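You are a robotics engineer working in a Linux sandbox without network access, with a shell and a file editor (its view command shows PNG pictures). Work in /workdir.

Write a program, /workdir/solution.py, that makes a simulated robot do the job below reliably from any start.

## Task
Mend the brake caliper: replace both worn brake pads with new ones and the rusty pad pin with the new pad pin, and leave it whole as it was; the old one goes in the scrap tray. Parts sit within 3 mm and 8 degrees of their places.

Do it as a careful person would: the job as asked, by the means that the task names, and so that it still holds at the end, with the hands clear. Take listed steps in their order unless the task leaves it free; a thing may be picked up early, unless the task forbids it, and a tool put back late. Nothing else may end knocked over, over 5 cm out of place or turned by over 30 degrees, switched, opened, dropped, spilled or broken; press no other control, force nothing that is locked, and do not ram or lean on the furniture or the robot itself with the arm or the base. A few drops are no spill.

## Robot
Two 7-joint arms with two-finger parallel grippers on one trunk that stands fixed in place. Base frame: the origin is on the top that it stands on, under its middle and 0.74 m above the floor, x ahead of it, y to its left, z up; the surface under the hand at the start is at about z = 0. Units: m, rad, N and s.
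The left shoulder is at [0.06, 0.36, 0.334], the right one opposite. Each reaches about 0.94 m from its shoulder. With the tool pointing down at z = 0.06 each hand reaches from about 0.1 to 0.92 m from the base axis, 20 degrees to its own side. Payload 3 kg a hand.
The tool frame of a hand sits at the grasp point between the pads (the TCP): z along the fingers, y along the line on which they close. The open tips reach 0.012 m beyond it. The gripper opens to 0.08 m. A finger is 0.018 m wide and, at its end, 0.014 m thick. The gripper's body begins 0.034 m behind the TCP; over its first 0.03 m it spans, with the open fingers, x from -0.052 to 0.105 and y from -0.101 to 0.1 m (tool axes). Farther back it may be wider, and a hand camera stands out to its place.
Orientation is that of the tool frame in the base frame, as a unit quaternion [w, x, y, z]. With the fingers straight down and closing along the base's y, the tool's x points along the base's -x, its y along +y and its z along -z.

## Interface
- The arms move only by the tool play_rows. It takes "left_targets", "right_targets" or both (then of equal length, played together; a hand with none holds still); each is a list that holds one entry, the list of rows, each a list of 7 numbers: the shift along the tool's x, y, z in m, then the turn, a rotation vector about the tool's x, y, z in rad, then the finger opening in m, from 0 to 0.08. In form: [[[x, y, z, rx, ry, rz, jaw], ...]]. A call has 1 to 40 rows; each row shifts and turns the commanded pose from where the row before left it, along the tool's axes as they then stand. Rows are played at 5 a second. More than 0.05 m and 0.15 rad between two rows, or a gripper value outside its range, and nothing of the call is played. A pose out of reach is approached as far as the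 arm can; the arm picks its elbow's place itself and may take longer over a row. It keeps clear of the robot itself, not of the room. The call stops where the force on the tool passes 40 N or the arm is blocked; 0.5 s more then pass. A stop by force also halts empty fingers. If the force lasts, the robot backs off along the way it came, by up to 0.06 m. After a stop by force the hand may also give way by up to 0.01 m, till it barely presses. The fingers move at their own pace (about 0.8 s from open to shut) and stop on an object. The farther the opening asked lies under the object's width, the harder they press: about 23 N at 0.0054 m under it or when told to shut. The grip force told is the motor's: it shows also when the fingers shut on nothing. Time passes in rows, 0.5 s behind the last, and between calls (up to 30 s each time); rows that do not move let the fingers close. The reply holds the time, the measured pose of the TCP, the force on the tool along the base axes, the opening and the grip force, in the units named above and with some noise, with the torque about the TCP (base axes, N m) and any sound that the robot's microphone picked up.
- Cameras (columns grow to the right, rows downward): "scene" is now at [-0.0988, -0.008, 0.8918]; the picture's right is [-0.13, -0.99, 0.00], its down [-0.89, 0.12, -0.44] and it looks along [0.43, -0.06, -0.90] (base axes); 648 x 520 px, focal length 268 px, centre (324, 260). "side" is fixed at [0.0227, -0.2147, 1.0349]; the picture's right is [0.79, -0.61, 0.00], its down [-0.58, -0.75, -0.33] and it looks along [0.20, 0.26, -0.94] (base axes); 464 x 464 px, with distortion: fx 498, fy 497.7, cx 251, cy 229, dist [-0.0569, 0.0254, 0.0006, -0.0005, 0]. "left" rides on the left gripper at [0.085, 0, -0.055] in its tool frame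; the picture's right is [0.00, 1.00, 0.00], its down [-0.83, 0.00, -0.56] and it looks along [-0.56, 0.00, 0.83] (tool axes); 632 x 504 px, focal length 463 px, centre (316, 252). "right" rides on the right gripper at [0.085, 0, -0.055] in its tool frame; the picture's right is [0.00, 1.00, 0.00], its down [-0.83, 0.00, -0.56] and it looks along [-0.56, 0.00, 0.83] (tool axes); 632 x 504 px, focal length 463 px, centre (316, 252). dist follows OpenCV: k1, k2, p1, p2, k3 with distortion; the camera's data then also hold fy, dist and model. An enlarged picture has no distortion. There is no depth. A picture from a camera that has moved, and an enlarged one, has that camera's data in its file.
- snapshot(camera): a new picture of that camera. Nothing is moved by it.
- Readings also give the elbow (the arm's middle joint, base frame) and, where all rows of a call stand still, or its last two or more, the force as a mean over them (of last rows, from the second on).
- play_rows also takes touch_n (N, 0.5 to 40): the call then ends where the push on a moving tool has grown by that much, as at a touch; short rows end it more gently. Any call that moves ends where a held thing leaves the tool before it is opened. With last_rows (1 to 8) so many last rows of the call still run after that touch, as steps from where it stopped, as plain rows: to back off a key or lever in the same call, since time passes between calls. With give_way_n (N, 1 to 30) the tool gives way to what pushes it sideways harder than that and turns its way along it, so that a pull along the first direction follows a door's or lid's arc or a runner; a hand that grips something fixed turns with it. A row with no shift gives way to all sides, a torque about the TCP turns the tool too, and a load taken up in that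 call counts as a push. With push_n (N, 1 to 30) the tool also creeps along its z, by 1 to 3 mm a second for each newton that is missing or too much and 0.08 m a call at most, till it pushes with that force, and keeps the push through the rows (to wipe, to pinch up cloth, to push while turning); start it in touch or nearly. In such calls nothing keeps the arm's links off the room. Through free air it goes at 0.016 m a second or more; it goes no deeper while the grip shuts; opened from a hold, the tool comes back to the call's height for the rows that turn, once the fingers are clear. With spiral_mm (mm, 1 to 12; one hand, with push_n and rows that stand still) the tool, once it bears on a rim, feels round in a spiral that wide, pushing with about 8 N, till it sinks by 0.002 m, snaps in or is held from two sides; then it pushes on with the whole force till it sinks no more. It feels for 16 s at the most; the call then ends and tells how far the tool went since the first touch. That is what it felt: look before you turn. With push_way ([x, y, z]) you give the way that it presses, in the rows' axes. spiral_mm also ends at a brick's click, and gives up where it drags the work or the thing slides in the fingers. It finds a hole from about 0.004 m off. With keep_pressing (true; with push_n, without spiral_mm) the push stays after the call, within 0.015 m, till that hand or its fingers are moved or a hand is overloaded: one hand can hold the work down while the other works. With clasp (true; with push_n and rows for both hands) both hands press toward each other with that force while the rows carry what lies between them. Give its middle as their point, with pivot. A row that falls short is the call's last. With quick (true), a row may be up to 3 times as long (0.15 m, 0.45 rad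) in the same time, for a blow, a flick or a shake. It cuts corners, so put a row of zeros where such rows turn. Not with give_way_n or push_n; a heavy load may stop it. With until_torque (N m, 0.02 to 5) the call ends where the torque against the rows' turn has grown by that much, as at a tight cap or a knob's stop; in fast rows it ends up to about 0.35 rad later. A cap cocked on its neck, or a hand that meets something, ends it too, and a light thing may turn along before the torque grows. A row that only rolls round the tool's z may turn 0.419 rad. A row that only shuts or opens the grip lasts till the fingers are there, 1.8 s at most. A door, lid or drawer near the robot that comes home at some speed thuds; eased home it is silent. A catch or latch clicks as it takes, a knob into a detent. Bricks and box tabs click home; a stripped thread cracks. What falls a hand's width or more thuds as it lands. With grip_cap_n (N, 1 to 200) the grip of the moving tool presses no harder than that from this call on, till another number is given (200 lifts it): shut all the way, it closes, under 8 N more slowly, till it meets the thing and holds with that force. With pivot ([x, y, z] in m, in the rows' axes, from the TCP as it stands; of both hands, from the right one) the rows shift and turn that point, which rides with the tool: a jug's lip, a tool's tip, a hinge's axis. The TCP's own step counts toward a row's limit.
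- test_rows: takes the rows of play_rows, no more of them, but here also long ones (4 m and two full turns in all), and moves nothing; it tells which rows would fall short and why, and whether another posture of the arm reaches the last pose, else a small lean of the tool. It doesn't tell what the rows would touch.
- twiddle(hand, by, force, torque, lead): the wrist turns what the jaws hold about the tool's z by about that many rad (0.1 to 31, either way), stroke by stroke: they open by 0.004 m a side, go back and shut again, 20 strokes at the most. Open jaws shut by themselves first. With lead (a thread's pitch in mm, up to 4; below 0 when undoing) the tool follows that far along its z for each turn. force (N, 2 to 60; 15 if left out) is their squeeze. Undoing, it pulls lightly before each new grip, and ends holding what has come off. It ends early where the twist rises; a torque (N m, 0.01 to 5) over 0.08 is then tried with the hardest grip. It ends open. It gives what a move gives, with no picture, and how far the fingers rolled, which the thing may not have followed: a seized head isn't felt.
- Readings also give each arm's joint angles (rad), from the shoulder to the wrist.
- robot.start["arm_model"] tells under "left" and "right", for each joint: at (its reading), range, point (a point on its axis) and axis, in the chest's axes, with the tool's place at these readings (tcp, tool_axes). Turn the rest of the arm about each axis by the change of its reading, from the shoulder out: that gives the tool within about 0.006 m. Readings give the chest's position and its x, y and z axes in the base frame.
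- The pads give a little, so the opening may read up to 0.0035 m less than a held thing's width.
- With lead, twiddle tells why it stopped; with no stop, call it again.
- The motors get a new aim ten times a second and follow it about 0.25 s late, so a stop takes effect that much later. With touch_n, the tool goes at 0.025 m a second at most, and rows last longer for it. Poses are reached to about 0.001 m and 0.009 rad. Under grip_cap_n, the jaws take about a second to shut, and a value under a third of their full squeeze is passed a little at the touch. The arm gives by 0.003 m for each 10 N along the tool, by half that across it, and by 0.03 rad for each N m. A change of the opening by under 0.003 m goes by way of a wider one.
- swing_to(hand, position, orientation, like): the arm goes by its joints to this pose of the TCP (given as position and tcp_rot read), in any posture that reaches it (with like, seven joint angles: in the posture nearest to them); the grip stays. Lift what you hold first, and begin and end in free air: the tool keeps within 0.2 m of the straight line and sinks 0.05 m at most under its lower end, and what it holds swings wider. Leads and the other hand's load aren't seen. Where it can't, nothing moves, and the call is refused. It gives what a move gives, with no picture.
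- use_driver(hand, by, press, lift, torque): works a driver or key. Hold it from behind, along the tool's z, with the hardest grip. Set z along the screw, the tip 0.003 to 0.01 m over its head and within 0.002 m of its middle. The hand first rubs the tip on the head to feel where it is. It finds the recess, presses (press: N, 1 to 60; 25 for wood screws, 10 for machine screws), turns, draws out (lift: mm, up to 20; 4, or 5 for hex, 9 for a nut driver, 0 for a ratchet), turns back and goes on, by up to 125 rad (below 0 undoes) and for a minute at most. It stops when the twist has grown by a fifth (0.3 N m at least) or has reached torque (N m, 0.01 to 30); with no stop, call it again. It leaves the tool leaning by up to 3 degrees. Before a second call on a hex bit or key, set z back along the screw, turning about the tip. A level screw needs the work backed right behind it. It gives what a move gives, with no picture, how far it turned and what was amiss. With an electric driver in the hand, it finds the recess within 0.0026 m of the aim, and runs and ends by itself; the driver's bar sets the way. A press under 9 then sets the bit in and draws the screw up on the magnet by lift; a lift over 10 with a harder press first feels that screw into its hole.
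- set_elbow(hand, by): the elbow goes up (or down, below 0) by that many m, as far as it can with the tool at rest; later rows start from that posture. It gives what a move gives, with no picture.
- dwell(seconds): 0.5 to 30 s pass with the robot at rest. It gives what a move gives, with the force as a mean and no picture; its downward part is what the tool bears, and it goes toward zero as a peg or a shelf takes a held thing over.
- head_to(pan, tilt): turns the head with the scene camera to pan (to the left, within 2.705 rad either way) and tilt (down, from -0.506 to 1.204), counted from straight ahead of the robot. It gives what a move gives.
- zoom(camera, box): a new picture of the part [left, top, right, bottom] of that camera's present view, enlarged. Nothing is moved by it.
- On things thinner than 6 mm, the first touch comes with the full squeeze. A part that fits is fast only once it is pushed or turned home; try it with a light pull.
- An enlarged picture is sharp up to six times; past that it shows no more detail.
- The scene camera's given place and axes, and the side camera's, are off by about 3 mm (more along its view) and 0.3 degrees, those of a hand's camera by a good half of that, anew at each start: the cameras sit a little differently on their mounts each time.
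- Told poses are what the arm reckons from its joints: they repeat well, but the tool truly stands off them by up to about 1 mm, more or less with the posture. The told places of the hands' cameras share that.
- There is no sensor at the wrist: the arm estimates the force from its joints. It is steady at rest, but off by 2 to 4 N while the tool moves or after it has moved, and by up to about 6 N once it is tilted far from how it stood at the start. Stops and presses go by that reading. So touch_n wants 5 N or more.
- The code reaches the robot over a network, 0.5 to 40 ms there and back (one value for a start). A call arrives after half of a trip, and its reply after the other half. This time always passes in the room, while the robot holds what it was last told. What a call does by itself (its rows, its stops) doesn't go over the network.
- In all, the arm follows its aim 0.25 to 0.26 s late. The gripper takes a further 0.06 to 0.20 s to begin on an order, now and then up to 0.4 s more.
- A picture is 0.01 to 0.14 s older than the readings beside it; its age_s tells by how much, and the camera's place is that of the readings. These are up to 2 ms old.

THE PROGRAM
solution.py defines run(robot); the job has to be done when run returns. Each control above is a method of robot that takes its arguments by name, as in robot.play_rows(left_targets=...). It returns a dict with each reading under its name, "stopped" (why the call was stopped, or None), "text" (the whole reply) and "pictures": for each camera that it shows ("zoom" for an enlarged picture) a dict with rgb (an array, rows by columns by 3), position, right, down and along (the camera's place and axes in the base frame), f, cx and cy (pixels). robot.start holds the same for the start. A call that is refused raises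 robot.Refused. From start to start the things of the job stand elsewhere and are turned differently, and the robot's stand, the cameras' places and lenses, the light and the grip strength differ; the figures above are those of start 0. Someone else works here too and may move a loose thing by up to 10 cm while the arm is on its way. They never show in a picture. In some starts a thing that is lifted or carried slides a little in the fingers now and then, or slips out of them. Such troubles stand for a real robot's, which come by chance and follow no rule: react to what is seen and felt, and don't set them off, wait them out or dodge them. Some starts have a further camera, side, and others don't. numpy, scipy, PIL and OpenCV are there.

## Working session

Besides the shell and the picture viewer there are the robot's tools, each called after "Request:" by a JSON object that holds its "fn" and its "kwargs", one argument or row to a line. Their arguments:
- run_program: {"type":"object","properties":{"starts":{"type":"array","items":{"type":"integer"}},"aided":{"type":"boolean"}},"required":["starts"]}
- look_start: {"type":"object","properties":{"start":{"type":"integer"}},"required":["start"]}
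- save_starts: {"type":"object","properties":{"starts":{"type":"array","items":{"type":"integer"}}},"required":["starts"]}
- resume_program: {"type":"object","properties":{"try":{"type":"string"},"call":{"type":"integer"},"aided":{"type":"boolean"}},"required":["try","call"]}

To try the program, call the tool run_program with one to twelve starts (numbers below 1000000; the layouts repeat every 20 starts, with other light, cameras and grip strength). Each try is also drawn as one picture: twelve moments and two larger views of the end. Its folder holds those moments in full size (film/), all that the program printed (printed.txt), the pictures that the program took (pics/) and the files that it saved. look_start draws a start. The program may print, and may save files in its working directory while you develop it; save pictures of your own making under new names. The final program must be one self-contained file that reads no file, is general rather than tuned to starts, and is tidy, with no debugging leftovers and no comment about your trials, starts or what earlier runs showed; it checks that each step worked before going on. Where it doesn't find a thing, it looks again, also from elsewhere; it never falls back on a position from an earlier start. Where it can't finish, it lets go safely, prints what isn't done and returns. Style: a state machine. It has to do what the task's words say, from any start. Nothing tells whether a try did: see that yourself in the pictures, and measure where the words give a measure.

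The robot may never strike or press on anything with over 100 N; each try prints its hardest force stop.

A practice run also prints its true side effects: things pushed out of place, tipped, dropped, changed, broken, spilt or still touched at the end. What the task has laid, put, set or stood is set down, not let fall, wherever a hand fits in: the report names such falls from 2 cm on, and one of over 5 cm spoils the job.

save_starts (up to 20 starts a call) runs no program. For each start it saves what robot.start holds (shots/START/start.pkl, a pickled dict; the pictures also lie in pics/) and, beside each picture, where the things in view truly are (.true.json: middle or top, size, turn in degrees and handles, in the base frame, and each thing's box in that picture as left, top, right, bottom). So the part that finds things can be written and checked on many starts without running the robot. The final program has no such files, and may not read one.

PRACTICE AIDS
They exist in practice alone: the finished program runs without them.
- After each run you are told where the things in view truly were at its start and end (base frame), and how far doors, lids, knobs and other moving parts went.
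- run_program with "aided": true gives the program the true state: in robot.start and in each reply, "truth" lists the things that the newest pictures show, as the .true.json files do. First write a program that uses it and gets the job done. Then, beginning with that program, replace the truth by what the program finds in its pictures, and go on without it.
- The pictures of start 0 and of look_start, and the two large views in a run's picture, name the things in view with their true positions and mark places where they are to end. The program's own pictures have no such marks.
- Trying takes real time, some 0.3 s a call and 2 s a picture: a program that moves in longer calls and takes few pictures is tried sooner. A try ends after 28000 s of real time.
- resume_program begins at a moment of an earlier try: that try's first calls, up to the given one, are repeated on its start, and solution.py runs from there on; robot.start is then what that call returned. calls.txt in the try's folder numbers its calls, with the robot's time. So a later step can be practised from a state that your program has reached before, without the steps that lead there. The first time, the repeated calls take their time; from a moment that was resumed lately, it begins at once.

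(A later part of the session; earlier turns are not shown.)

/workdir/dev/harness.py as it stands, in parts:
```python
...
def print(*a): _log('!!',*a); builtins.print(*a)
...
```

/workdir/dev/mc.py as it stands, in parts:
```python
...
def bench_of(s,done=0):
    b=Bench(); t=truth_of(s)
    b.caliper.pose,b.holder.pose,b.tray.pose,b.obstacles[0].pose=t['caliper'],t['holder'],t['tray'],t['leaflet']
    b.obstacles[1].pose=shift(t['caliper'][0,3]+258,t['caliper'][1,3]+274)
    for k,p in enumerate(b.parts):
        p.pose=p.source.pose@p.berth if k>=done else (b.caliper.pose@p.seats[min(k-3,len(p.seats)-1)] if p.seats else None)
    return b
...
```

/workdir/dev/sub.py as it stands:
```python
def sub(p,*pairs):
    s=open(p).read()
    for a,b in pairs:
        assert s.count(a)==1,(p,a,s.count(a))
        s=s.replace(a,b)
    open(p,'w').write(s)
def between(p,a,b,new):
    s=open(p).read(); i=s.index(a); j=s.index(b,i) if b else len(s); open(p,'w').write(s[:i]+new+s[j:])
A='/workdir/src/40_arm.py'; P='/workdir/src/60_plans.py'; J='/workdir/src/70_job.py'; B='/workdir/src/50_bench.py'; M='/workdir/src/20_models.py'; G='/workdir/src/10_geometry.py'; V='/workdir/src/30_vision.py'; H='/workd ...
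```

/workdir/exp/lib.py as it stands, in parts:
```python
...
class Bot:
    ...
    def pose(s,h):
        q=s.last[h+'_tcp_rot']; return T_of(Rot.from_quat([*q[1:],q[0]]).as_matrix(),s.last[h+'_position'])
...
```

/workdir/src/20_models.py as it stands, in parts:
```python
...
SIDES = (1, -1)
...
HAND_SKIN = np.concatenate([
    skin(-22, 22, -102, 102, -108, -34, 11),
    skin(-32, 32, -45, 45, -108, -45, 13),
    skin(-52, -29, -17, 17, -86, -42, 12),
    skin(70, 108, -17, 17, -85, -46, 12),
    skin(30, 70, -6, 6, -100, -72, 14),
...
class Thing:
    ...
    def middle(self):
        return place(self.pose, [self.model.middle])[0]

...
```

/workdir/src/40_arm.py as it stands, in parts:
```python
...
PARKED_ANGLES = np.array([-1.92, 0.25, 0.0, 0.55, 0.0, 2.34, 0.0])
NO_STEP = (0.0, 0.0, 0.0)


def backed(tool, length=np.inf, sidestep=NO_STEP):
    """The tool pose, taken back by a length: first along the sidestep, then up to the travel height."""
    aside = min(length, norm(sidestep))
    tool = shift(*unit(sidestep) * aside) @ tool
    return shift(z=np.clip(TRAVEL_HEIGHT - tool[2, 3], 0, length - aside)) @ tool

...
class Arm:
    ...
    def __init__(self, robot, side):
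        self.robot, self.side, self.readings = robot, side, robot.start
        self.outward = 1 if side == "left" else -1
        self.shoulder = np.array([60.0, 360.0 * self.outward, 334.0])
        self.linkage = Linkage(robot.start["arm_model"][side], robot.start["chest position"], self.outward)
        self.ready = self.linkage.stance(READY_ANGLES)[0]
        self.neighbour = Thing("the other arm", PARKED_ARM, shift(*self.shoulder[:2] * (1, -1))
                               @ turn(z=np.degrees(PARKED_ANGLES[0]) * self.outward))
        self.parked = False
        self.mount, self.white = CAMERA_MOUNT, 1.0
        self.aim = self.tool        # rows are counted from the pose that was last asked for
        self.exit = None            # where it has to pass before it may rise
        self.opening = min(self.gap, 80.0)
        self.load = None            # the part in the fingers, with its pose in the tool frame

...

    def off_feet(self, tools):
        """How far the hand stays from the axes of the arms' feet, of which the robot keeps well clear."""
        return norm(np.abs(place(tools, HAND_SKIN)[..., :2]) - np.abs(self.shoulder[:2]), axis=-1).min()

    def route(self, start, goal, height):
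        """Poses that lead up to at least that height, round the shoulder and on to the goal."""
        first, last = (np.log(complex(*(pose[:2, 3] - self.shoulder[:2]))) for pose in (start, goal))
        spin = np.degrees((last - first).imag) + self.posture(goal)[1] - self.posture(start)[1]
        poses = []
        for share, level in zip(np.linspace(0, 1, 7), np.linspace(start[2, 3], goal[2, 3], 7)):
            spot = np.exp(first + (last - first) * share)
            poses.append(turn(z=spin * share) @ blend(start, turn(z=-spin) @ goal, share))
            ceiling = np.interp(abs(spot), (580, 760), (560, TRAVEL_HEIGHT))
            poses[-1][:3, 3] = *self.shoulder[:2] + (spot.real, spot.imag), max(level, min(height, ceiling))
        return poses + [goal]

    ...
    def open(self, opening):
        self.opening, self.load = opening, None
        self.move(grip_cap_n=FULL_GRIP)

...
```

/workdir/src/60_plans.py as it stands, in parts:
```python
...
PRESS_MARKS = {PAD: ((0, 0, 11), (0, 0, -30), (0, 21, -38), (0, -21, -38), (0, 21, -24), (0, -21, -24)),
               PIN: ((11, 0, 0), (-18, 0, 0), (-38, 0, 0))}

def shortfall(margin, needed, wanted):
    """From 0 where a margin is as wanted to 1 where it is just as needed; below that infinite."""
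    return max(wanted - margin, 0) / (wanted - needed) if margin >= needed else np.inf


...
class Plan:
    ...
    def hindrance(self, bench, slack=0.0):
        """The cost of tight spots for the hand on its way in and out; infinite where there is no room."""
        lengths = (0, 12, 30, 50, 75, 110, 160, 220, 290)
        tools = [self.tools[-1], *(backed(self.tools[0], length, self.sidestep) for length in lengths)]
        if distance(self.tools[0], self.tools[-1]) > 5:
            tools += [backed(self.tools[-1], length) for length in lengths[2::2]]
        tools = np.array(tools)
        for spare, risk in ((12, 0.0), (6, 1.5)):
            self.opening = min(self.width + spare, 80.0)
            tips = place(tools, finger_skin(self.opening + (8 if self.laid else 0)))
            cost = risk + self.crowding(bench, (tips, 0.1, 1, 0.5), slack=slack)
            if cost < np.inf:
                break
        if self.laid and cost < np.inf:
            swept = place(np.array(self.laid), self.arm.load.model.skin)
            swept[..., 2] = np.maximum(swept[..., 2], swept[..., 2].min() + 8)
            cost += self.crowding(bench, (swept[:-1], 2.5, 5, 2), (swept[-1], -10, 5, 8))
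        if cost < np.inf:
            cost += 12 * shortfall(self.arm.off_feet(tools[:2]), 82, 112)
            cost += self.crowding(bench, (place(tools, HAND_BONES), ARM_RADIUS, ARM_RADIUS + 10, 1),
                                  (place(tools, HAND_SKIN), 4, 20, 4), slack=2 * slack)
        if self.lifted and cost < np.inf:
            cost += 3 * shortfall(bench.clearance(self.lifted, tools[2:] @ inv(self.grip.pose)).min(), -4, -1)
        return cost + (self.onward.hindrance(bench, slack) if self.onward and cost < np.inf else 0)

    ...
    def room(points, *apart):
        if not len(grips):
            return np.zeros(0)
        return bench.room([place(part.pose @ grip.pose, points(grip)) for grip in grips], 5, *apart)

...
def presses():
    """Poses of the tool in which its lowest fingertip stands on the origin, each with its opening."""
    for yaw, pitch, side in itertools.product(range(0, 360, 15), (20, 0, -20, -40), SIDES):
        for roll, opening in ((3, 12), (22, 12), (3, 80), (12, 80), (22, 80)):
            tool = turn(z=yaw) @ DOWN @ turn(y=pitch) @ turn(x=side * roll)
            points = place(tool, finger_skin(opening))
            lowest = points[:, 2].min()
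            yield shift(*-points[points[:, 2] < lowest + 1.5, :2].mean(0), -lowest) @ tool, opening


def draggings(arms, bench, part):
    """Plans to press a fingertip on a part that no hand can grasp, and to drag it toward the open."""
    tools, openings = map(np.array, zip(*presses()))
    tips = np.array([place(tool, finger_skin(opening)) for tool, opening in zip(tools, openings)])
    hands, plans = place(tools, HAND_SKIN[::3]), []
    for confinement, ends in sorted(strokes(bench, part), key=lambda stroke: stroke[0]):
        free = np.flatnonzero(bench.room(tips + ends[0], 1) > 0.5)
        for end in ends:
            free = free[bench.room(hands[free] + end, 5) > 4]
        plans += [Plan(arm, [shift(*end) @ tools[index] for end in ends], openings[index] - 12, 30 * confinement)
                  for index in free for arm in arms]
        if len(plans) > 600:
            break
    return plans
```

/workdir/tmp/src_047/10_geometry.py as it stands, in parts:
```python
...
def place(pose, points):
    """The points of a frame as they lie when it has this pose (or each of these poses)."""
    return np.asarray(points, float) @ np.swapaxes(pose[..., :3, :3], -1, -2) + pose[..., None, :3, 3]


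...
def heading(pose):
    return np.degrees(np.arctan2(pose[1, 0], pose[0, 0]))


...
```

```bash
cd /workdir/dev && python3 - <<'EOF'
from sub import *
between(A,"    def off_feet(self, tools):","    def route(self, start","")
sub(A,("""NO_STEP = (0.0, 0.0, 0.0)
""","""NO_STEP = (0.0, 0.0, 0.0)
LEFT_SHOULDER = np.array([60.0, 360.0, 334.0])


def off_feet(points):
    \"\"\"For each set of points: how far it is from the axes under the shoulders, which the robot keeps well clear of.\"\"\"
    return norm(np.maximum(np.abs(points) - LEFT_SHOULDER, (-np.inf, -np.inf, 0)), axis=-1).min(-1)
"""),
("np.array([60.0, 360.0 * self.outward, 334.0])","LEFT_SHOULDER * (1, self.outward, 1)"))
sub(P,("""            cost += 12 * shortfall(self.arm.off_feet(tools[:2]), 82, 112)
""","""            cost += 12 * shortfall(off_feet(place(tools[:2], HAND_SKIN)).min(), 82, 112)
"""),
("(20, 0, -20, -40), SIDES","(20, 0, -20, -40, -50), SIDES"),
("PIN: ((11, 0, 0)","PIN: ((13, 0, 0)"),
("""            free = free[bench.room(hands[free] + end, 5) > 4]
""","""            free = free[(bench.room(hands[free] + end, 5) > 4) & (off_feet(hands[free] + end) > 100)]
"""))
EOF
cd /workdir; grep -n -B3 -A3 "def route" src/40_arm.py; dev/mk.sh dev/x_state.py
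```

```text
149-        roll = np.degrees(np.arctan2(aside @ tool[:3, 1], aside @ tool[:3, 0])) + 45 * self.outward
150-        return wrist - self.shoulder, wrapped(roll)
151-
152:    def route(self, start, goal, height):
153-        """Poses that lead up to at least that height, round the shoulder and on to the goal."""
154-        first, last = (np.log(complex(*(pose[:2, 3] - self.shoulder[:2]))) for pose in (start, goal))
155-        spin = np.degrees((last - first).imag) + self.posture(goal)[1] - self.posture(start)[1]
```

Request:
{"fn": "resume_program", "kwargs": {
  "try": "048_start64",
  "call": 291
}}

```text
start 64: the program ran to its end; ended at 902 s after 438 calls; force stops 0; side effects: none; picture: runs/052_start64/film.png
truly, at the start (base frame, m): new brake pad middle [0.269, -0.255, 0.044], turned -124.0 degrees; new brake pad middle [0.297, -0.213, 0.044], turned -124.0 degrees; new pad pin middle [0.23, -0.2, 0.027], turned 1.0 degrees; worn brake pad middle [0.283, -0.047, 0.168], turned -105.0 degrees; worn brake pad middle [0.287, -0.033, 0.168], turned 75.0 degrees; rusty pad pin middle [0.283, -0.046, 0.181], turned -105.0 degrees; scrap tray top [0.234, 0.148, 0.004], turned -74.0 degrees; brake leaflet middle [0.496, -0.126, 0.133], turned -92.0 degrees; pad holder middle [0.262, -0.22, 0.014], turned -124.0 degrees
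truly, at the end (base frame, m): new brake pad middle [0.284, -0.046, 0.168], turned -105.0 degrees; new brake pad middle [0.287, -0.034, 0.168], turned 75.0 degrees; new pad pin middle [0.123, -0.293, 0.005], turned 141.0 degrees; worn brake pad middle [0.278, 0.138, 0.009], turned 107.0 degrees; worn brake pad middle [0.188, 0.164, 0.009], turned 4.0 degrees; rusty pad pin middle [0.221, 0.193, 0.009], turned -66.0 degrees; scrap tray top [0.234, 0.152, 0.004], turned -74.0 degrees
DRAG, the new pin: no hand has room for it
DRAG, the new pin: the left arm fell short of its goal
DRAG, the new pin: no hand has room for it
DRAG, the new pin: no hand has room for it
GRASP, the new pin: the left arm fell short of its goal
DRAG, the new pin: no hand has room for it
Not done: the new pin is not in its seat.
```

```bash
cd /workdir; grep -A5 -E "\] (DRAG|GRASP)" runs/052_start64/log.txt | grep -vE "hunt_fix|SEARCH|^--| 3[0-9][0-9]\.[0-9 ]\] head" | sed -E 's/row [0-9, ]+//g; s/another posture.*//; s/left hand would fall short: //; s/the arm would meet//; s/  */ /g; s/.push_way.: \[[^]]*\]//' | cut -c1-250 | head -30
```

```text
[484s call 123] DRAG the new pin 261MB
 x (: the robot's body; short by 0.014 m and 0.0 rad; 
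 x (: the robot's body; short by 0.011 m and 0.0 rad; 
 x (: the robot's body; short by 0.011 m and 0.0 rad; 
 x (: the robot's body; short by 0.014 m and 0.0 rad; 
 x (: the robot's body; short by 0.014 m and 0.0 rad; 
[567s call 193] DRAG the new pin 261MB
 plan left cost 20.8+6.9 at [ 168.9 -201.5 31.9] head 30 slant 20 roll -56 strain 2.4 route 0.3 step 0 grip None onward False tests 1 cpu 1.4
 l 596.5 {'touch_n': 12.0} p [ 118.5 -230.9 27.5] F [2.4 2.5 6.8] gap 79.8 0.0 []
!! DRAG, the new pin: the left arm fell short of its goal
 l 597.4 {} p [ 117.1 -230.1 43.6] F [-0.7 1.4 -0.3] gap 80.0 0.0 ["left hand out of reach, approached as far as the arm can: (: the robot's body; short by 0.019 m and 0.0 rad)"]
[678s call 267] DRAG the new pin 261MB
 x (: the other arm; short by 0.006 m and 0.017 rad; 
 x (: the other arm; short by 0.006 m and 0.017 rad; 
 x (: the other arm; short by 0.006 m and 0.017 rad; 
 x (: the other arm; short by 0.006 m and 0.017 rad; 
 x (: the other arm; short by 0.006 m and 0.017 rad; 
[764s call 337] DRAG the new pin 261MB
 x (: the robot's body; short by 0.042 m and 0.0 rad; 
 x (: the robot's body; short by 0.042 m and 0.0 rad; 
 x (: the robot's body; short by 0.042 m and 0.0 rad; 
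 x (: the robot's body; short by 0.042 m and 0.0 rad; 
 x (: the robot's body; short by 0.042 m and 0.0 rad; 
[858s call 406] GRASP the new pin 261MB
 l 861.5 {'touch_n': 12.0} p [ 158. -265.1 25.1] F [ 0. 0.6 -0.1] gap 65.9 0.0 []
!! GRASP, the new pin: the left arm fell short of its goal
[862s call 408] APPROACH the new pin 261MB
 x (: the robot's body; short by 0.047 m and 0.0 rad; 
 x (: the robot's body; short by 0.017 m and 0.0 rad; 
[880s call 429] DRAG the new pin 261MB
```

```bash
cd /workdir; cat dev/cross.py | head -30; cat > /tmp/q.py <<'EOF'
exec(open('/workdir/dev/mc.py').read())
for s in range(20):
    b=bench_of(s); c=b.caliper.pose[:2,3]
    print(s,c.round().astype(int),*[f"{(t.pose[:2,3]-(0,c[1])).round().astype(int)}{heading(t.pose):.0f}" for t in (b.holder,b.tray)], round(norm(b.parts[5].middle[:2]-(60,-360))),end=' | ' if s%2==0 else '\n')
EOF
python3 /tmp/q.py
```

```text
exec(open('/workdir/dev/show.py').read().split("if __name__")[0])
def things(d):
    t=d['truth'] or []; return t if isinstance(t,list) else t.get('things',[])
rows=[]
for run in sorted(glob.glob('/workdir/runs/03[0-6]_*/log.pkl')):
    P,F=pickle.load(open(run,'rb')); best={}
    for f in F:
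        if f[0] in('PAD','PIN') and f[6]>0.40 and f[5]>0.35 and f[6]>best.get(f[1][0],[0]*7)[6]: best[f[1][0]]=f
    for i,f in best.items():
        d=P[i]; m=M[f[0]]; mid=place(f[3],[m.middle])[0]
        if d['load'] or d['f']/norm(d['pose'][:3,3]-mid)<3.5: continue
        ds=[norm(np.cross(1000*np.array(t['centre'])-mid,unit(d['pose'][:3,3]-mid))) for t in things(d) if ('pin' if f[0]=='PIN' else 'brake pad') in t['name']]
        p=pic_of(d); b=Bench()
        for t,q in zip(b.things,d['bench']): t.pose=q
        hid=[t for t in b.others() if t not in b.parts or norm(t.middle-mid)>10]
        s=fit(m,f[3],p,(1,1,1,2,2,2),hid)
        rows.append((run.split('/')[-2],i,d['tag'],f[0],min(ds,default=99),s.weight,s.match,own_match(m,s.pose,p,hid) if s.in_view>.3 else 0,s.in_view))
    del P,F
pickle.dump(rows,open('/workdir/dev/cross.pkl','wb'))
for n in('PAD','PIN'):
    for lab,c in(('true',lambda d:d<3),('false',lambda d:d>12)):
        rs=[r for r in rows if r[3]==n and c(r[4])]; a=np.array([r[5:] for r in rs])
        print(n,lab,len(rs),'w',np.percentile(a[:,0],[0,2,10,50,90,98,100]),'cross',np.percentile(a[:,2],[0,2,10,50,90,98,100]))
        rs.sort(key=lambda r:r[7]*(1 if lab=='true' else -1))
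        for r in rs[:10]: print('    ',r[:3],np.array(r[4:]))
0 [235 -40] [ 197 -167]-68 [188 165]-80 171 | 1 [285 -90] [153 -96]-71 [319 154]-88 170
2 [285  10] [ 246 -162]-110 [242 169]-96 266 | 3 [235  60] [ 172 -144]-105 [225 162]-102 295
4 [285 -40] [ 262 -180]-124 [234 188]-74 233 | 5 [235  10] [ 330 -170]-100 [296 147]-101 310
6 [285 -90] [ 310 -152]-78 [311 179]-109 239 | 7 [285 -90] [ 322 -160]-64 [277 159]-89 246
8 [285  60] [ 213 -133]-109 [359 167]-99 320 | 9 [285  60] [ 197 -153]-105 [166 134]-72 293
10 [285 -40] [ 297 -181]-111 [237 206]-114 252 | 11 [285  60] [150 -94]-105 [192 138]-70 339
12 [285  60] [ 248 -179]-124 [240 162]-69 304 | 13 [285 -40] [ 315 -151]-68 [295 158]-86 268
14 [235 110] [ 160 -152]-113 [310 153]-94 337 | 15 [235  10] [ 187 -132]-97 [207 185]-58 257
16 [285 -40] [ 354 -153]-89 [237 203]-64 304 | 17 [235  10] [ 171 -125]-100 [197 191]-66 260
18 [235  10] [ 255 -192]-112 [166 173]-90 249 | 19 [285  60] [ 351 -138]-86 [308 162]-112 376
```

```bash
cd /workdir && awk 'length>120' src/*.py; python3 dev/unused.py; wc src/*.py; ls; ls runs 2>/dev/null | tail -5; df -h /workdir | tail -1; free -m
```

```text
unused ['_', '__init__', '__post_init__', 'approach', 'choose', 'drag', 'draw_out', 'fit_pad', 'fit_pin', 'give_up', 'grasp', 'inspect', 'leave', 'scrap', 'search', 'survey', 'take_stock']
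undefined []
  255  1332 10323 src/10_geometry.py
  215  1578 10091 src/20_models.py
  214  1486 12018 src/30_vision.py
  299  1662 14561 src/40_arm.py
  255  1863 14780 src/50_bench.py
  318  2213 16857 src/60_plans.py
  457  2139 21248 src/70_job.py
 2013 12273 99878 total
dev
exp
pics
runs
shots
solution.py
src
start0
tmp
tools
048_start80
049_start64
050_start4
051_start64
052_start64
/dev/vda        252G   16G   67G  19% /
               total        used        free      shared  buff/cache   available
Mem:            3984         343        3430          13         458        3641
Swap:              0           0           0
```

```bash
cd /workdir && cat src/10_geometry.py src/20_models.py
```

```text
"""Mend the brake caliper: scrap the rusty pin and both worn pads, then fit the new ones.

Things are found by laying their edge models over pictures of the hand cameras. The same models
tell which grip and which arm have room. The job itself is the state machine Job at the end.
Lengths are in mm and angles in degrees (joint angles in rad); a pose is a 4 x 4 matrix.
"""
import contextlib
import heapq
import itertools
from dataclasses import dataclass
from enum import Enum, auto

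import cv2
import numpy as np
from numpy.linalg import inv, norm
from scipy.spatial.transform import Rotation


# ---------------------------------------------------------------------------------------- poses

def shift(x=0.0, y=0.0, z=0.0):
    pose = np.eye(4)
    pose[:3, 3] = x, y, z
    return pose


def turn(x=0.0, y=0.0, z=0.0):
    """The turn by the rotation vector (x, y, z)."""
    pose = np.eye(4)
    pose[:3, :3] = cv2.Rodrigues(np.radians([x, y, z]))[0]
    return pose


def about(point, rotation):
    """The turn, made about a point."""
    return shift(*point) @ rotation @ shift(*np.negative(point))


def nudge(six):
    return shift(*six[:3]) @ turn(*six[3:])


def place(pose, points):
    """The points of a frame as they lie when it has this pose (or each of these poses)."""
    return np.asarray(points, float) @ np.swapaxes(pose[..., :3, :3], -1, -2) + pose[..., None, :3, 3]


def rolled_upright(pose):
    """The pose, rolled about its x until its z points up as far as it can."""
    return pose @ turn(x=np.degrees(np.arctan2(-pose[2, 1], pose[2, 2])))


def squared(held):
    """The pose of a pin in the tool frame, rolled until its z points back at the hand as far as it can."""
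    return DOWN @ rolled_upright(DOWN @ held)


def heading(pose):
    return np.degrees(np.arctan2(pose[1, 0], pose[0, 0]))


def rotation_between(a, b):
    """The rotation vector, in a's axes, that turns a as b is turned."""
    return Rotation.from_matrix(a[:3, :3].T @ b[:3, :3]).as_rotvec(degrees=True)


def distance(a, b):
    return norm(a[:3, 3] - b[:3, 3])


def blend(a, b, share):
    return shift(*(b[:3, 3] - a[:3, 3]) * share) @ a @ turn(*rotation_between(a, b) * share)


def distinct(poses, apart, count):
    """The first few of the poses, without those that nearly repeat an earlier one."""
    kept = []
    for pose in poses:
        if all(distance(pose, other) > apart or norm(rotation_between(pose, other)) > 20 for other in kept):
            kept.append(pose)
            if len(kept) == count:
                break
    return kept


def waypoints(start, poses, pace, most_turn):
    """Poses in small steps from a start on through the given ones."""
    stations = [start]
    for goal in poses:
        start = stations[-1]
        count = int(np.ceil(max(distance(start, goal) / pace, norm(rotation_between(start, goal)) / most_turn) - 0.001))
        stations += [blend(start, goal, (step + 1) / count) for step in range(count)]
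    return stations


def tipped(a, b):
    """The rotation vector of the shortest turn from one direction to another."""
    return unit(np.cross(a, b)) * np.degrees(np.arccos(np.clip(unit(a) @ unit(b), -1, 1)))


def slant(tool):
    """How far the fingers of a tool pose point away from straight down."""
    return np.degrees(np.arccos(np.clip(-tool[..., 2, 2], -1, 1)))


def unit(vectors):
    return vectors / np.maximum(norm(vectors, axis=-1, keepdims=True), 1e-12)


def wrapped(angle):
    return (angle + 180) % 360 - 180


UP = np.array([0.0, 0.0, 1.0])
DOWN = turn(x=180)


# --------------------------------------------------------------------------------------- shapes

class Solid:
    """A convex body through rings of corners. A hollow solid shows its edges but is no body;
    a rough one is a body, but its edges are not looked for."""

    def __init__(self, rings, rough=False, hollow=False):
        self.rough, self.hollow = rough, hollow
        self.rings = rings = np.array(rings, float)
        count = rings.shape[1]
        following = np.roll(rings, -1, axis=1)
        walls = unit(np.cross(following[1:] - rings[:-1], following[:-1] - rings[1:]))
        lids = np.repeat(unit(np.cross(rings, following).sum(1))[:, None], count, axis=1)
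        normals = np.concatenate([lids[:1], walls, lids[-1:]])
        anchors = np.concatenate([rings[:1], rings])
        normals *= np.sign(((anchors - rings.mean((0, 1))) * normals).sum(-1, keepdims=True))
        planes = np.concatenate([normals, -(normals * anchors).sum(-1, keepdims=True)], axis=-1)
        self.planes = planes.reshape(-1, 4)[count - 1:1 - count]
        # An edge is its two ends and the normals of the two faces that meet there.
        around = np.stack([rings, following, normals[:-1], normals[1:]], 2)
        along = np.stack([rings[:-1], rings[1:], normals[1:-1], np.roll(normals[1:-1], 1, 1)], 2)
        self.edges = np.concatenate([around, along]).reshape(-1, 4, 3)


def prism(outline, x0, x1, **kind):
    return Solid([[(x, y, z) for y, z in outline] for x in (x0, x1)], **kind)


def block(x0, x1, y0, y1, z0, z1, **kind):
    return prism([(y0, z0), (y1, z0), (y1, z1), (y0, z1)], x0, x1, **kind)


def circle(radius, count):
    angles = np.arange(count) * 2 * np.pi / count
    return radius * np.c_[np.cos(angles), np.sin(angles)]


def shaft(profile, z=0.0, count=24, **kind):
    """A round body along x; the profile lists (x, radius)."""
    return Solid([[(x, a, z + b) for a, b in circle(r, count)] for x, r in profile], **kind)


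def column(foot, top, radius, taper=0.0):
    ends = ((*foot, radius), (*top, radius - taper))
    return Solid([[(x + a, y + b, z) for a, b in circle(r, 12)] for x, y, z, r in ends], rough=True)


def shell(half_x, half_y, radius, z0, z1):
    """A hollow box with round upright edges."""
    arcs = circle(radius, 32)[1::2]
    outline = arcs + np.sign(arcs) * ((half_x, half_y) - arcs.max(0))
    return Solid([[(x, y, z) for x, y in outline] for z in (z0, z1)], hollow=True)


def mirrored(half):
    return list(half) + [(-a, b) for a, b in reversed(half)]


def points_along(edges, step):
    """Points about a step apart on the edges, and the number of the edge of each."""
    lengths = norm(edges[:, 1] - edges[:, 0], axis=1)
    ends = np.cumsum(lengths)
    stations = np.arange(step / 2, lengths.sum(), step)
    index = np.searchsorted(ends, stations)
    share = ((ends[index] - stations) / lengths[index])[:, None]
    return edges[index, 0] * share + edges[index, 1] * (1 - share), index


class Model:
    """The shape of a thing: a union of solids."""

    def __init__(self, *solids):
        self.bodies = [solid for solid in solids if not solid.hollow]
        self.planes = np.concatenate([body.planes for body in self.bodies])
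        self.firsts = np.cumsum([0] + [len(body.planes) for body in self.bodies[:-1]])
        self.corners = np.concatenate([body.rings.reshape(-1, 3) for body in self.bodies])
        shown = [solid for solid in solids if not solid.rough] or solids
        self.edges = np.concatenate([solid.edges for solid in shown])
        self.owners = np.concatenate([
            np.full(len(solid.edges), -1 if solid.hollow else self.bodies.index(solid)) for solid in shown])
        self.skin, _ = points_along(self.edges, 5)
        self.cores = [body.rings.mean((0, 1)) for body in self.bodies]
        self.middle = (self.edges[:, 0].min(0) + self.edges[:, 0].max(0)) / 2
        self.radius = norm(self.edges[:, 0] - self.middle, axis=1).max()

    def covers(self, points, eye, swell):
        """For each point and each body, swollen so much: is it in the way to the eye?"""
        height = points @ self.planes[:, :3].T + self.planes[:, 3] - swell
        climb = unit(eye - points) @ self.planes[:, :3].T
        crossing = -height / np.where(np.abs(climb) < 1e-9, 1e-9, climb)
        enters = np.maximum.reduceat(np.where(climb <= -1e-9, crossing, 0), self.firsts, axis=1)
        leaves = np.minimum.reduceat(np.where(climb > -1e-9, crossing, np.inf), self.firsts, axis=1)
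        return (leaves > enters) & (enters < norm(eye - points, axis=1, keepdims=True))

    def outline(self, eye, step):
        """Points on the edges that show from the eye, and the edges' directions there."""
        sight = eye - self.edges[:, 0]
        facing = (sight[:, None] * self.edges[:, 2:]).sum(-1) > 0
        sharp = (self.edges[:, 2] * self.edges[:, 3]).sum(-1) < 0.85
        showing = (facing[:, 0] != facing[:, 1]) | (sharp & facing[:, 0])
        points, index = points_along(self.edges[showing], step)
        edges, owners = self.edges[showing][index], self.owners[showing][index, None]
        covered = self.covers(points, eye, np.where(owners < 0, -0.05, 0.1))
        free = ~(covered & (owners != np.arange(len(self.bodies)))).any(1)
        return points[free], unit(edges[free, 1] - edges[free, 0])

    def gaps(self, points, limit):
        """About how far each point is from the shape, up to the limit; below zero inside."""
        gaps = np.full(len(points), float(limit))
        near = np.flatnonzero(within(points, self.corners, limit))
        for body in self.bodies:
            index = near[within(points[near], body.rings.reshape(-1, 3), limit)]
            heights = points[index] @ body.planes[:, :3].T + body.planes[:, 3]
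            gaps[index] = np.minimum(gaps[index], heights.max(1))
        return gaps

    def resting(self, pose, level):
        """The pose, raised or lowered until the shape just touches that level."""
        return shift(z=level - place(pose, self.corners)[:, 2].min()) @ pose


def piecemeal(function, points):
    """A function of many points, worked out for a share of them at a time to spare memory."""
    return np.concatenate([function(share) for share in np.array_split(points, len(points) // 15000 + 1)])


def within(points, corners, margin):
    return ((points > corners.min(0) - margin) & (points < corners.max(0) + margin)).all(1)


def skin(x0, x1, y0, y1, z0, z1, step):
    """Points all over the faces of a box."""
    low, high = np.array([x0, y0, z0]), np.array([x1, y1, z1])
    axes = [np.linspace(a, b, int(np.ceil((b - a) / step)) + 1) for a, b in zip(low, high)]
    points = np.array(list(itertools.product(*axes)))
    return points[((points == low) | (points == high)).any(1)]


# ------------------------------------------------------------------------ the things of the job

SIDES = (1, -1)

# A pad: the origin is in its hole, z runs up the tab, and the lining lies toward -x.
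PAD_FOOT = 45.5
PAD_HINGE = (0.0, 0.0, 8.0)     # where the fingers hold the tab by its edges
TAB_WIDTH = 22.0
PAD_WIDTH = 60.0
PAD = Model(
    prism(mirrored([(7, 18), (11, 14), (11, -12)]), -2, 2),
    prism(mirrored([(22, -10.8), (30, -17.8), (30, -42.5), (27, -PAD_FOOT)]), -2, 2),
    *(block(-6.9, -2.15, s * 0.7, s * 25.9, -44.8, -19.1) for s in SIDES),
    prism(circle(3.5, 16) - (0, 0.5), -2, 2, hollow=True))

# A pin: the origin is under its head, which lies toward +x.
PIN_LENGTH = 47.3
HEAD_WIDTH = 12.0
PIN_SLOPE = 4.5                 # as it lies on level ground
PIN = Model(
    shaft([(0, 5.55), (1, 6.03), (15.2, 6.03), (16.15, 5.1)]),
    shaft([(-PIN_LENGTH, 1.05), (3.5 - PIN_LENGTH, 2.55), (0, 2.55)]),
    shaft([(-5.9, 2.8), (-3.4, 2.8)]))

# The caliper: the origin is on the pin's axis over the disc, and the pin's head lies toward +x.
BORE_HEIGHT = 181.4
CALIPER = Model(
    *(solid for s in SIDES for solid in (
        prism(mirrored([(38.1, -11.6), (46, -19), (46, -38), (33.6, -52.3)]), s * 12.3, s * 29.7),
        prism(mirrored([(4, 7), (8, 3), (8, -13)]), s * 13.4, s * 22),
        block(-12.3, 12.3, s * 30.9, s * 43.8, -24, -12.1),
        shaft([(s * 28, 17), (s * 36, 17), (s * 39, 14)], z=-32))),
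    shaft([(-2, 77.4), (2, 77.4)], z=-94.7, count=48, rough=True),
    shaft([(2, 14), (12, 10)], z=-94.7, count=8, rough=True),
    column((-21, 28, -12), (-21, 28, -2), 4.2),
    column((-21, 28, -2), (-21, 28, 7), 3),
    block(-29, -10, -18, 18, -174, -51, rough=True),
    block(-55, 55, -60, 60, -BORE_HEIGHT, 8 - BORE_HEIGHT, rough=True),
    *(column((44 * a, 49 * b, -174), (44 * a, 49 * b, -170), 5) for a in SIDES for b in SIDES))
PAD_SEATS = (shift(x=9.5), turn(z=180) @ shift(x=9.5))
PIN_SEAT = shift(x=22)

# The wooden holder of the new parts, the tray, the leaflet and the wire rack have their origins on the table.
HOLDER = Model(
    block(-49.9, 49.9, -64.9, 64.9, 0, 11.6),
    *(block(x + s * 5, x + s * 9.9, -5, 55, 11, 23.8) for x in (-25, 25) for s in SIDES),
    *(block(x - 2, x + 2, -47, -29, 11, 24) for x in (-22, 8)),
    *(block(x - 2, x + 2, s * 3.3 - 38, s * 9 - 38, 24, 26.9) for x in (-22, 8) for s in SIDES),
    block(20, 24, -47, -29, 11, 20.4))
PAD_SLOTS = (shift(-22.5, 25, 12 + PAD_FOOT), shift(27.5, 25, 12 + PAD_FOOT))
PIN_CRADLE = shift(17.2, -38, 26.5)

TRAY_FLOOR, TRAY_RIM = 4.0, 30.0
TRAY = Model(
    block(-63, 63, -78, 78, 0, TRAY_FLOOR, rough=True),
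    *(block(s * 66, s * 67.2, -78, 78, 0, TRAY_RIM - 1, rough=True) for s in SIDES),
    *(block(-63, 63, s * 81, s * 82.2, 0, TRAY_RIM - 1, rough=True) for s in SIDES),
    shell(70, 85, 11, 3, TRAY_RIM),
    shell(67.5, 82.5, 8.5, TRAY_RIM - 0.1, TRAY_RIM))

LEAFLET = Model(
    prism([(0, 2), (150, 262), (153, 260), (3, 0)], -210, 210),
    prism([(6, 0), (145, 240), (193, 0)], -190, 190, rough=True))

RACK_FOOT = Model(block(-204, 10, -12.5, 12.5, 0, 4))
RACK = Model(
    *RACK_FOOT.bodies,
    block(-6, 6, -6, 6, 4, 350),
    block(-12, 12, 7, 400, 0, 350, rough=True),
    block(-16, 16, -16, 400, 351, 420, rough=True),
    block(-135, 0, 50, 400, 310, 350, rough=True))

# The robot's post, the feet of its arms and the far end of its work space, in the base frame.
TRUNK = Model(
    block(680, 900, -900, 900, 0, 900, rough=True),
    column((0, 0, 0), (0, 0, 95), 50),
    block(-105, 68, -29, 29, 85, 112, rough=True),
    column((0, 0, 110), (-120, 0, 850), 19),
    *(column((60, s * 360, 0), (60, s * 360, 140), 72, taper=13) for s in SIDES),
    *(Solid([[(x, s * 360 + y, z) for y, x in mirrored([(62, -95), (93, 66), (62, 88)])] for z in (0, 20)], rough=True)
      for s in SIDES))

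# A parked arm, with the origin under its shoulder.
PARKED_ARM = Model(
    prism(mirrored([(60, 520), (132, 380), (132, 290), (58, 140)]), -58, 58),
    column((0, 0, 334), (70, 0, 600), 66),
    block(0, 540, -120, 120, 560, 1050))

# A hand, in its tool frame.
FINGER_TIP, FINGER_HALF_WIDTH = 11.7, 8.75
FINGER_OUTLINE = mirrored([*circle(4.3, 16)[4::-1] + (FINGER_HALF_WIDTH - 4.3, FINGER_TIP - 4.3),
                           (FINGER_HALF_WIDTH, FINGER_TIP - 17.5)])
CAMERA_MOUNT = shift(85, 0, -55) @ turn(y=-34.25) @ turn(z=90)
HAND_SKIN = np.concatenate([
    skin(-22, 22, -102, 102, -108, -34, 11),
    skin(-32, 32, -45, 45, -108, -45, 13),
    skin(-52, -29, -17, 17, -86, -42, 12),
    skin(70, 108, -17, 17, -85, -46, 12),
    skin(30, 70, -6, 6, -100, -72, 14),
    skin(-45, 45, -45, 45, -165, -108, 18),
    skin(-35, 35, -98, 98, -160, -112, 18)])
ARM_RADIUS = 55.0
HAND_BONES = [(0, 0, -195), (0, 0, -245)]


def fingers(gap):
    """The model of a hand's two fingers at an opening."""
    def layer(s, y0, y1):
        return Solid([[(x, s * (gap / 2 + y), z) for x, z in FINGER_OUTLINE] for y in (y0, y1)])

    def stem(s):
        outline = [(8.3, -6), (15, -6), (25, -23), (25, -35), (17, -35), (17, -22)]
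        return prism([(s * (gap / 2 + y), z) for y, z in outline[:5]], -9.5, 9.5, rough=True)

    return Model(*(solid for s in SIDES for solid in (layer(s, 0.25, 9.8), layer(s, 9.95, 14.7), stem(s))))


def finger_skin(gap):
    """Points on the two fingers, the same number at any opening."""
    one = np.concatenate([
        skin(-FINGER_HALF_WIDTH, FINGER_HALF_WIDTH, 0, 14.7, FINGER_TIP - 17.5, FINGER_TIP, 5),
        [(x, y, z) for x in (-9.5, 0, 9.5) for y, z in ((18, -11), (21.5, -17), (25, -23), (25, -30))]])
    return np.concatenate([(one + (0, gap / 2, 0)) * (1, s, 1) for s in SIDES])


@dataclass(eq=False)
class Thing:
    name: str
    model: Model
    pose: np.ndarray = None     # where it was last seen

    @property
    def middle(self):
        return place(self.pose, [self.model.middle])[0]

    def covers(self, points, eye):
        """Which of the points it hides from the eye."""
        back = inv(self.pose)
        return self.model.covers(place(back, points), place(back, [eye])[0], 0).any(1)

    def gaps(self, points, limit):
        return self.model.gaps(place(inv(self.pose), points), limit)


@dataclass(eq=False)
class Part(Thing):
    source: Thing = None        # what it sits in at first,
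    berth: np.ndarray = None    # and its pose in that
    seats: tuple = ()           # the poses in the caliper where it may end; none for scrap
    setbacks: int = 0


@dataclass(eq=False)
class Grip:
    pose: np.ndarray            # of the tool, in the part's frame
    width: float
    cost: float
    proper: bool = False        # the part can be fitted from this grip
    square: "Grip" = None       # for a skewed grip: the one into which the fingers may turn the part


SKEWS = (0, -18, 18, -36, 36, -54, 54, -68, 68)


def pad_grips():
    """By the edges of the tab; for a pad that lies awkwardly also by other edges or by its faces."""
    for flip in (turn(), turn(z=180)):
        tabs = [(shift(z=3.8 + depth) @ turn(y=pitch) @ shift(-2, 0, -depth), (5.2 - depth) / 2)
                for pitch in range(-150, 151, 15) for depth in (5.2, 3.7, 2.5)]
        # Only a corner of each finger gets at the tab of a pad that lies flat.
        tabs += [(shift(-side * depth, 0, 9) @ turn(y=side * pitch) @ shift(side * FINGER_HALF_WIDTH), 2.5 - depth / 4)
                 for side in SIDES for pitch in (45, 52, 60, 75, 90) for depth in (5.8, 1.5)]
        for tip, cost in tabs:
            pose = tip @ flip @ DOWN @ shift(z=-FINGER_TIP)
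            hidden = place(inv(pose), [PAD.middle])[0, 0] < -12
            yield Grip(pose, TAB_WIDTH, cost + 2 * hidden, True)
        reach = flip @ DOWN @ shift(z=4 - FINGER_TIP)
        for angle in range(-180, 180, 15):
            for x in (0, -3):
                yield Grip(shift(x, 0, -30) @ turn(y=angle) @ reach, PAD_WIDTH, 4 - x / 2)
            for x, y, z, width in ((-2, 0, -13.7, 63.5), (-2, -21, -28.2, 34.7), (-2, 21, -28.2, 34.7),
                                   (-6, -15, -30.7, 23.3), (-6, 15, -30.7, 23.3)):
                yield Grip(shift(x, y, z) @ turn(x=90) @ turn(y=angle) @ reach @ shift(z=-0.8), width, 5)
            for y, z in ((-20, -30), (20, -30), (0, -36)):
                yield Grip(shift(-2.5, y, z) @ turn(x=angle) @ turn(z=90) @ reach, 9, 5)
            yield Grip(shift(z=12) @ turn(x=angle) @ turn(z=90) @ reach, 4, 4, abs(angle) <= 30)


def pin_grips():
    """Across the head, with the shank before the camera; else turned round, across the shank or end to end."""
    spots = ((11.2, HEAD_WIDTH, 4.2, 0), (12.5, HEAD_WIDTH, 2.5, 2), (-12, 5, 3, 4), (-35, 5, 2, 5))
    for flip, roll in itertools.product((180, 0), range(-45, 46, 15)):
        for pitch, (x, width, depth, cost) in itertools.product(range(-90, 91, 15), spots):
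            pose = shift(x) @ turn(x=roll) @ turn(y=pitch) @ turn(z=flip) @ DOWN @ shift(z=depth - FINGER_TIP)
            yield Grip(pose, width, cost + (flip == 0), x > 0 and flip == 180)
        for pitch in (0, PIN_SLOPE):
            pose = shift(-15.6) @ turn(y=pitch) @ turn(x=roll) @ turn(z=flip + 90) @ DOWN @ shift(z=4 - FINGER_TIP)
            yield Grip(pose, 63.4, 4)


def skewed(grip, part):
    """The grip with the hand turned about the upright or set off to one side, so that the fingers rake the part in."""
    tip = place(grip.pose, [(0, 0, FINGER_TIP - 4)])[0]
    for angle in SKEWS:
        pose = about(tip, turn(*part.pose[2, :3] * angle)) @ grip.pose
        x, y, z = place(inv(pose), part.model.skin).T
        width = max(grip.width, 2 * np.abs(y[(np.abs(x) < 10) & (z < FINGER_TIP + 1)]).max(initial=0))
        level = abs((part.pose @ pose)[2, 1]) < 0.05
        for aside in (0, 15, -15, 30, -30) if level else (0,):
            if (angle or aside) and width + 2 * abs(aside) < 75:
                cost = grip.cost + 2 + abs(angle) / 12 + abs(aside) / 8
                yield Grip(pose @ shift(y=aside), width + 2 * abs(aside), cost, square=grip)


GRIPS = {PAD: list(pad_grips()), PIN: list(pin_grips())}
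```

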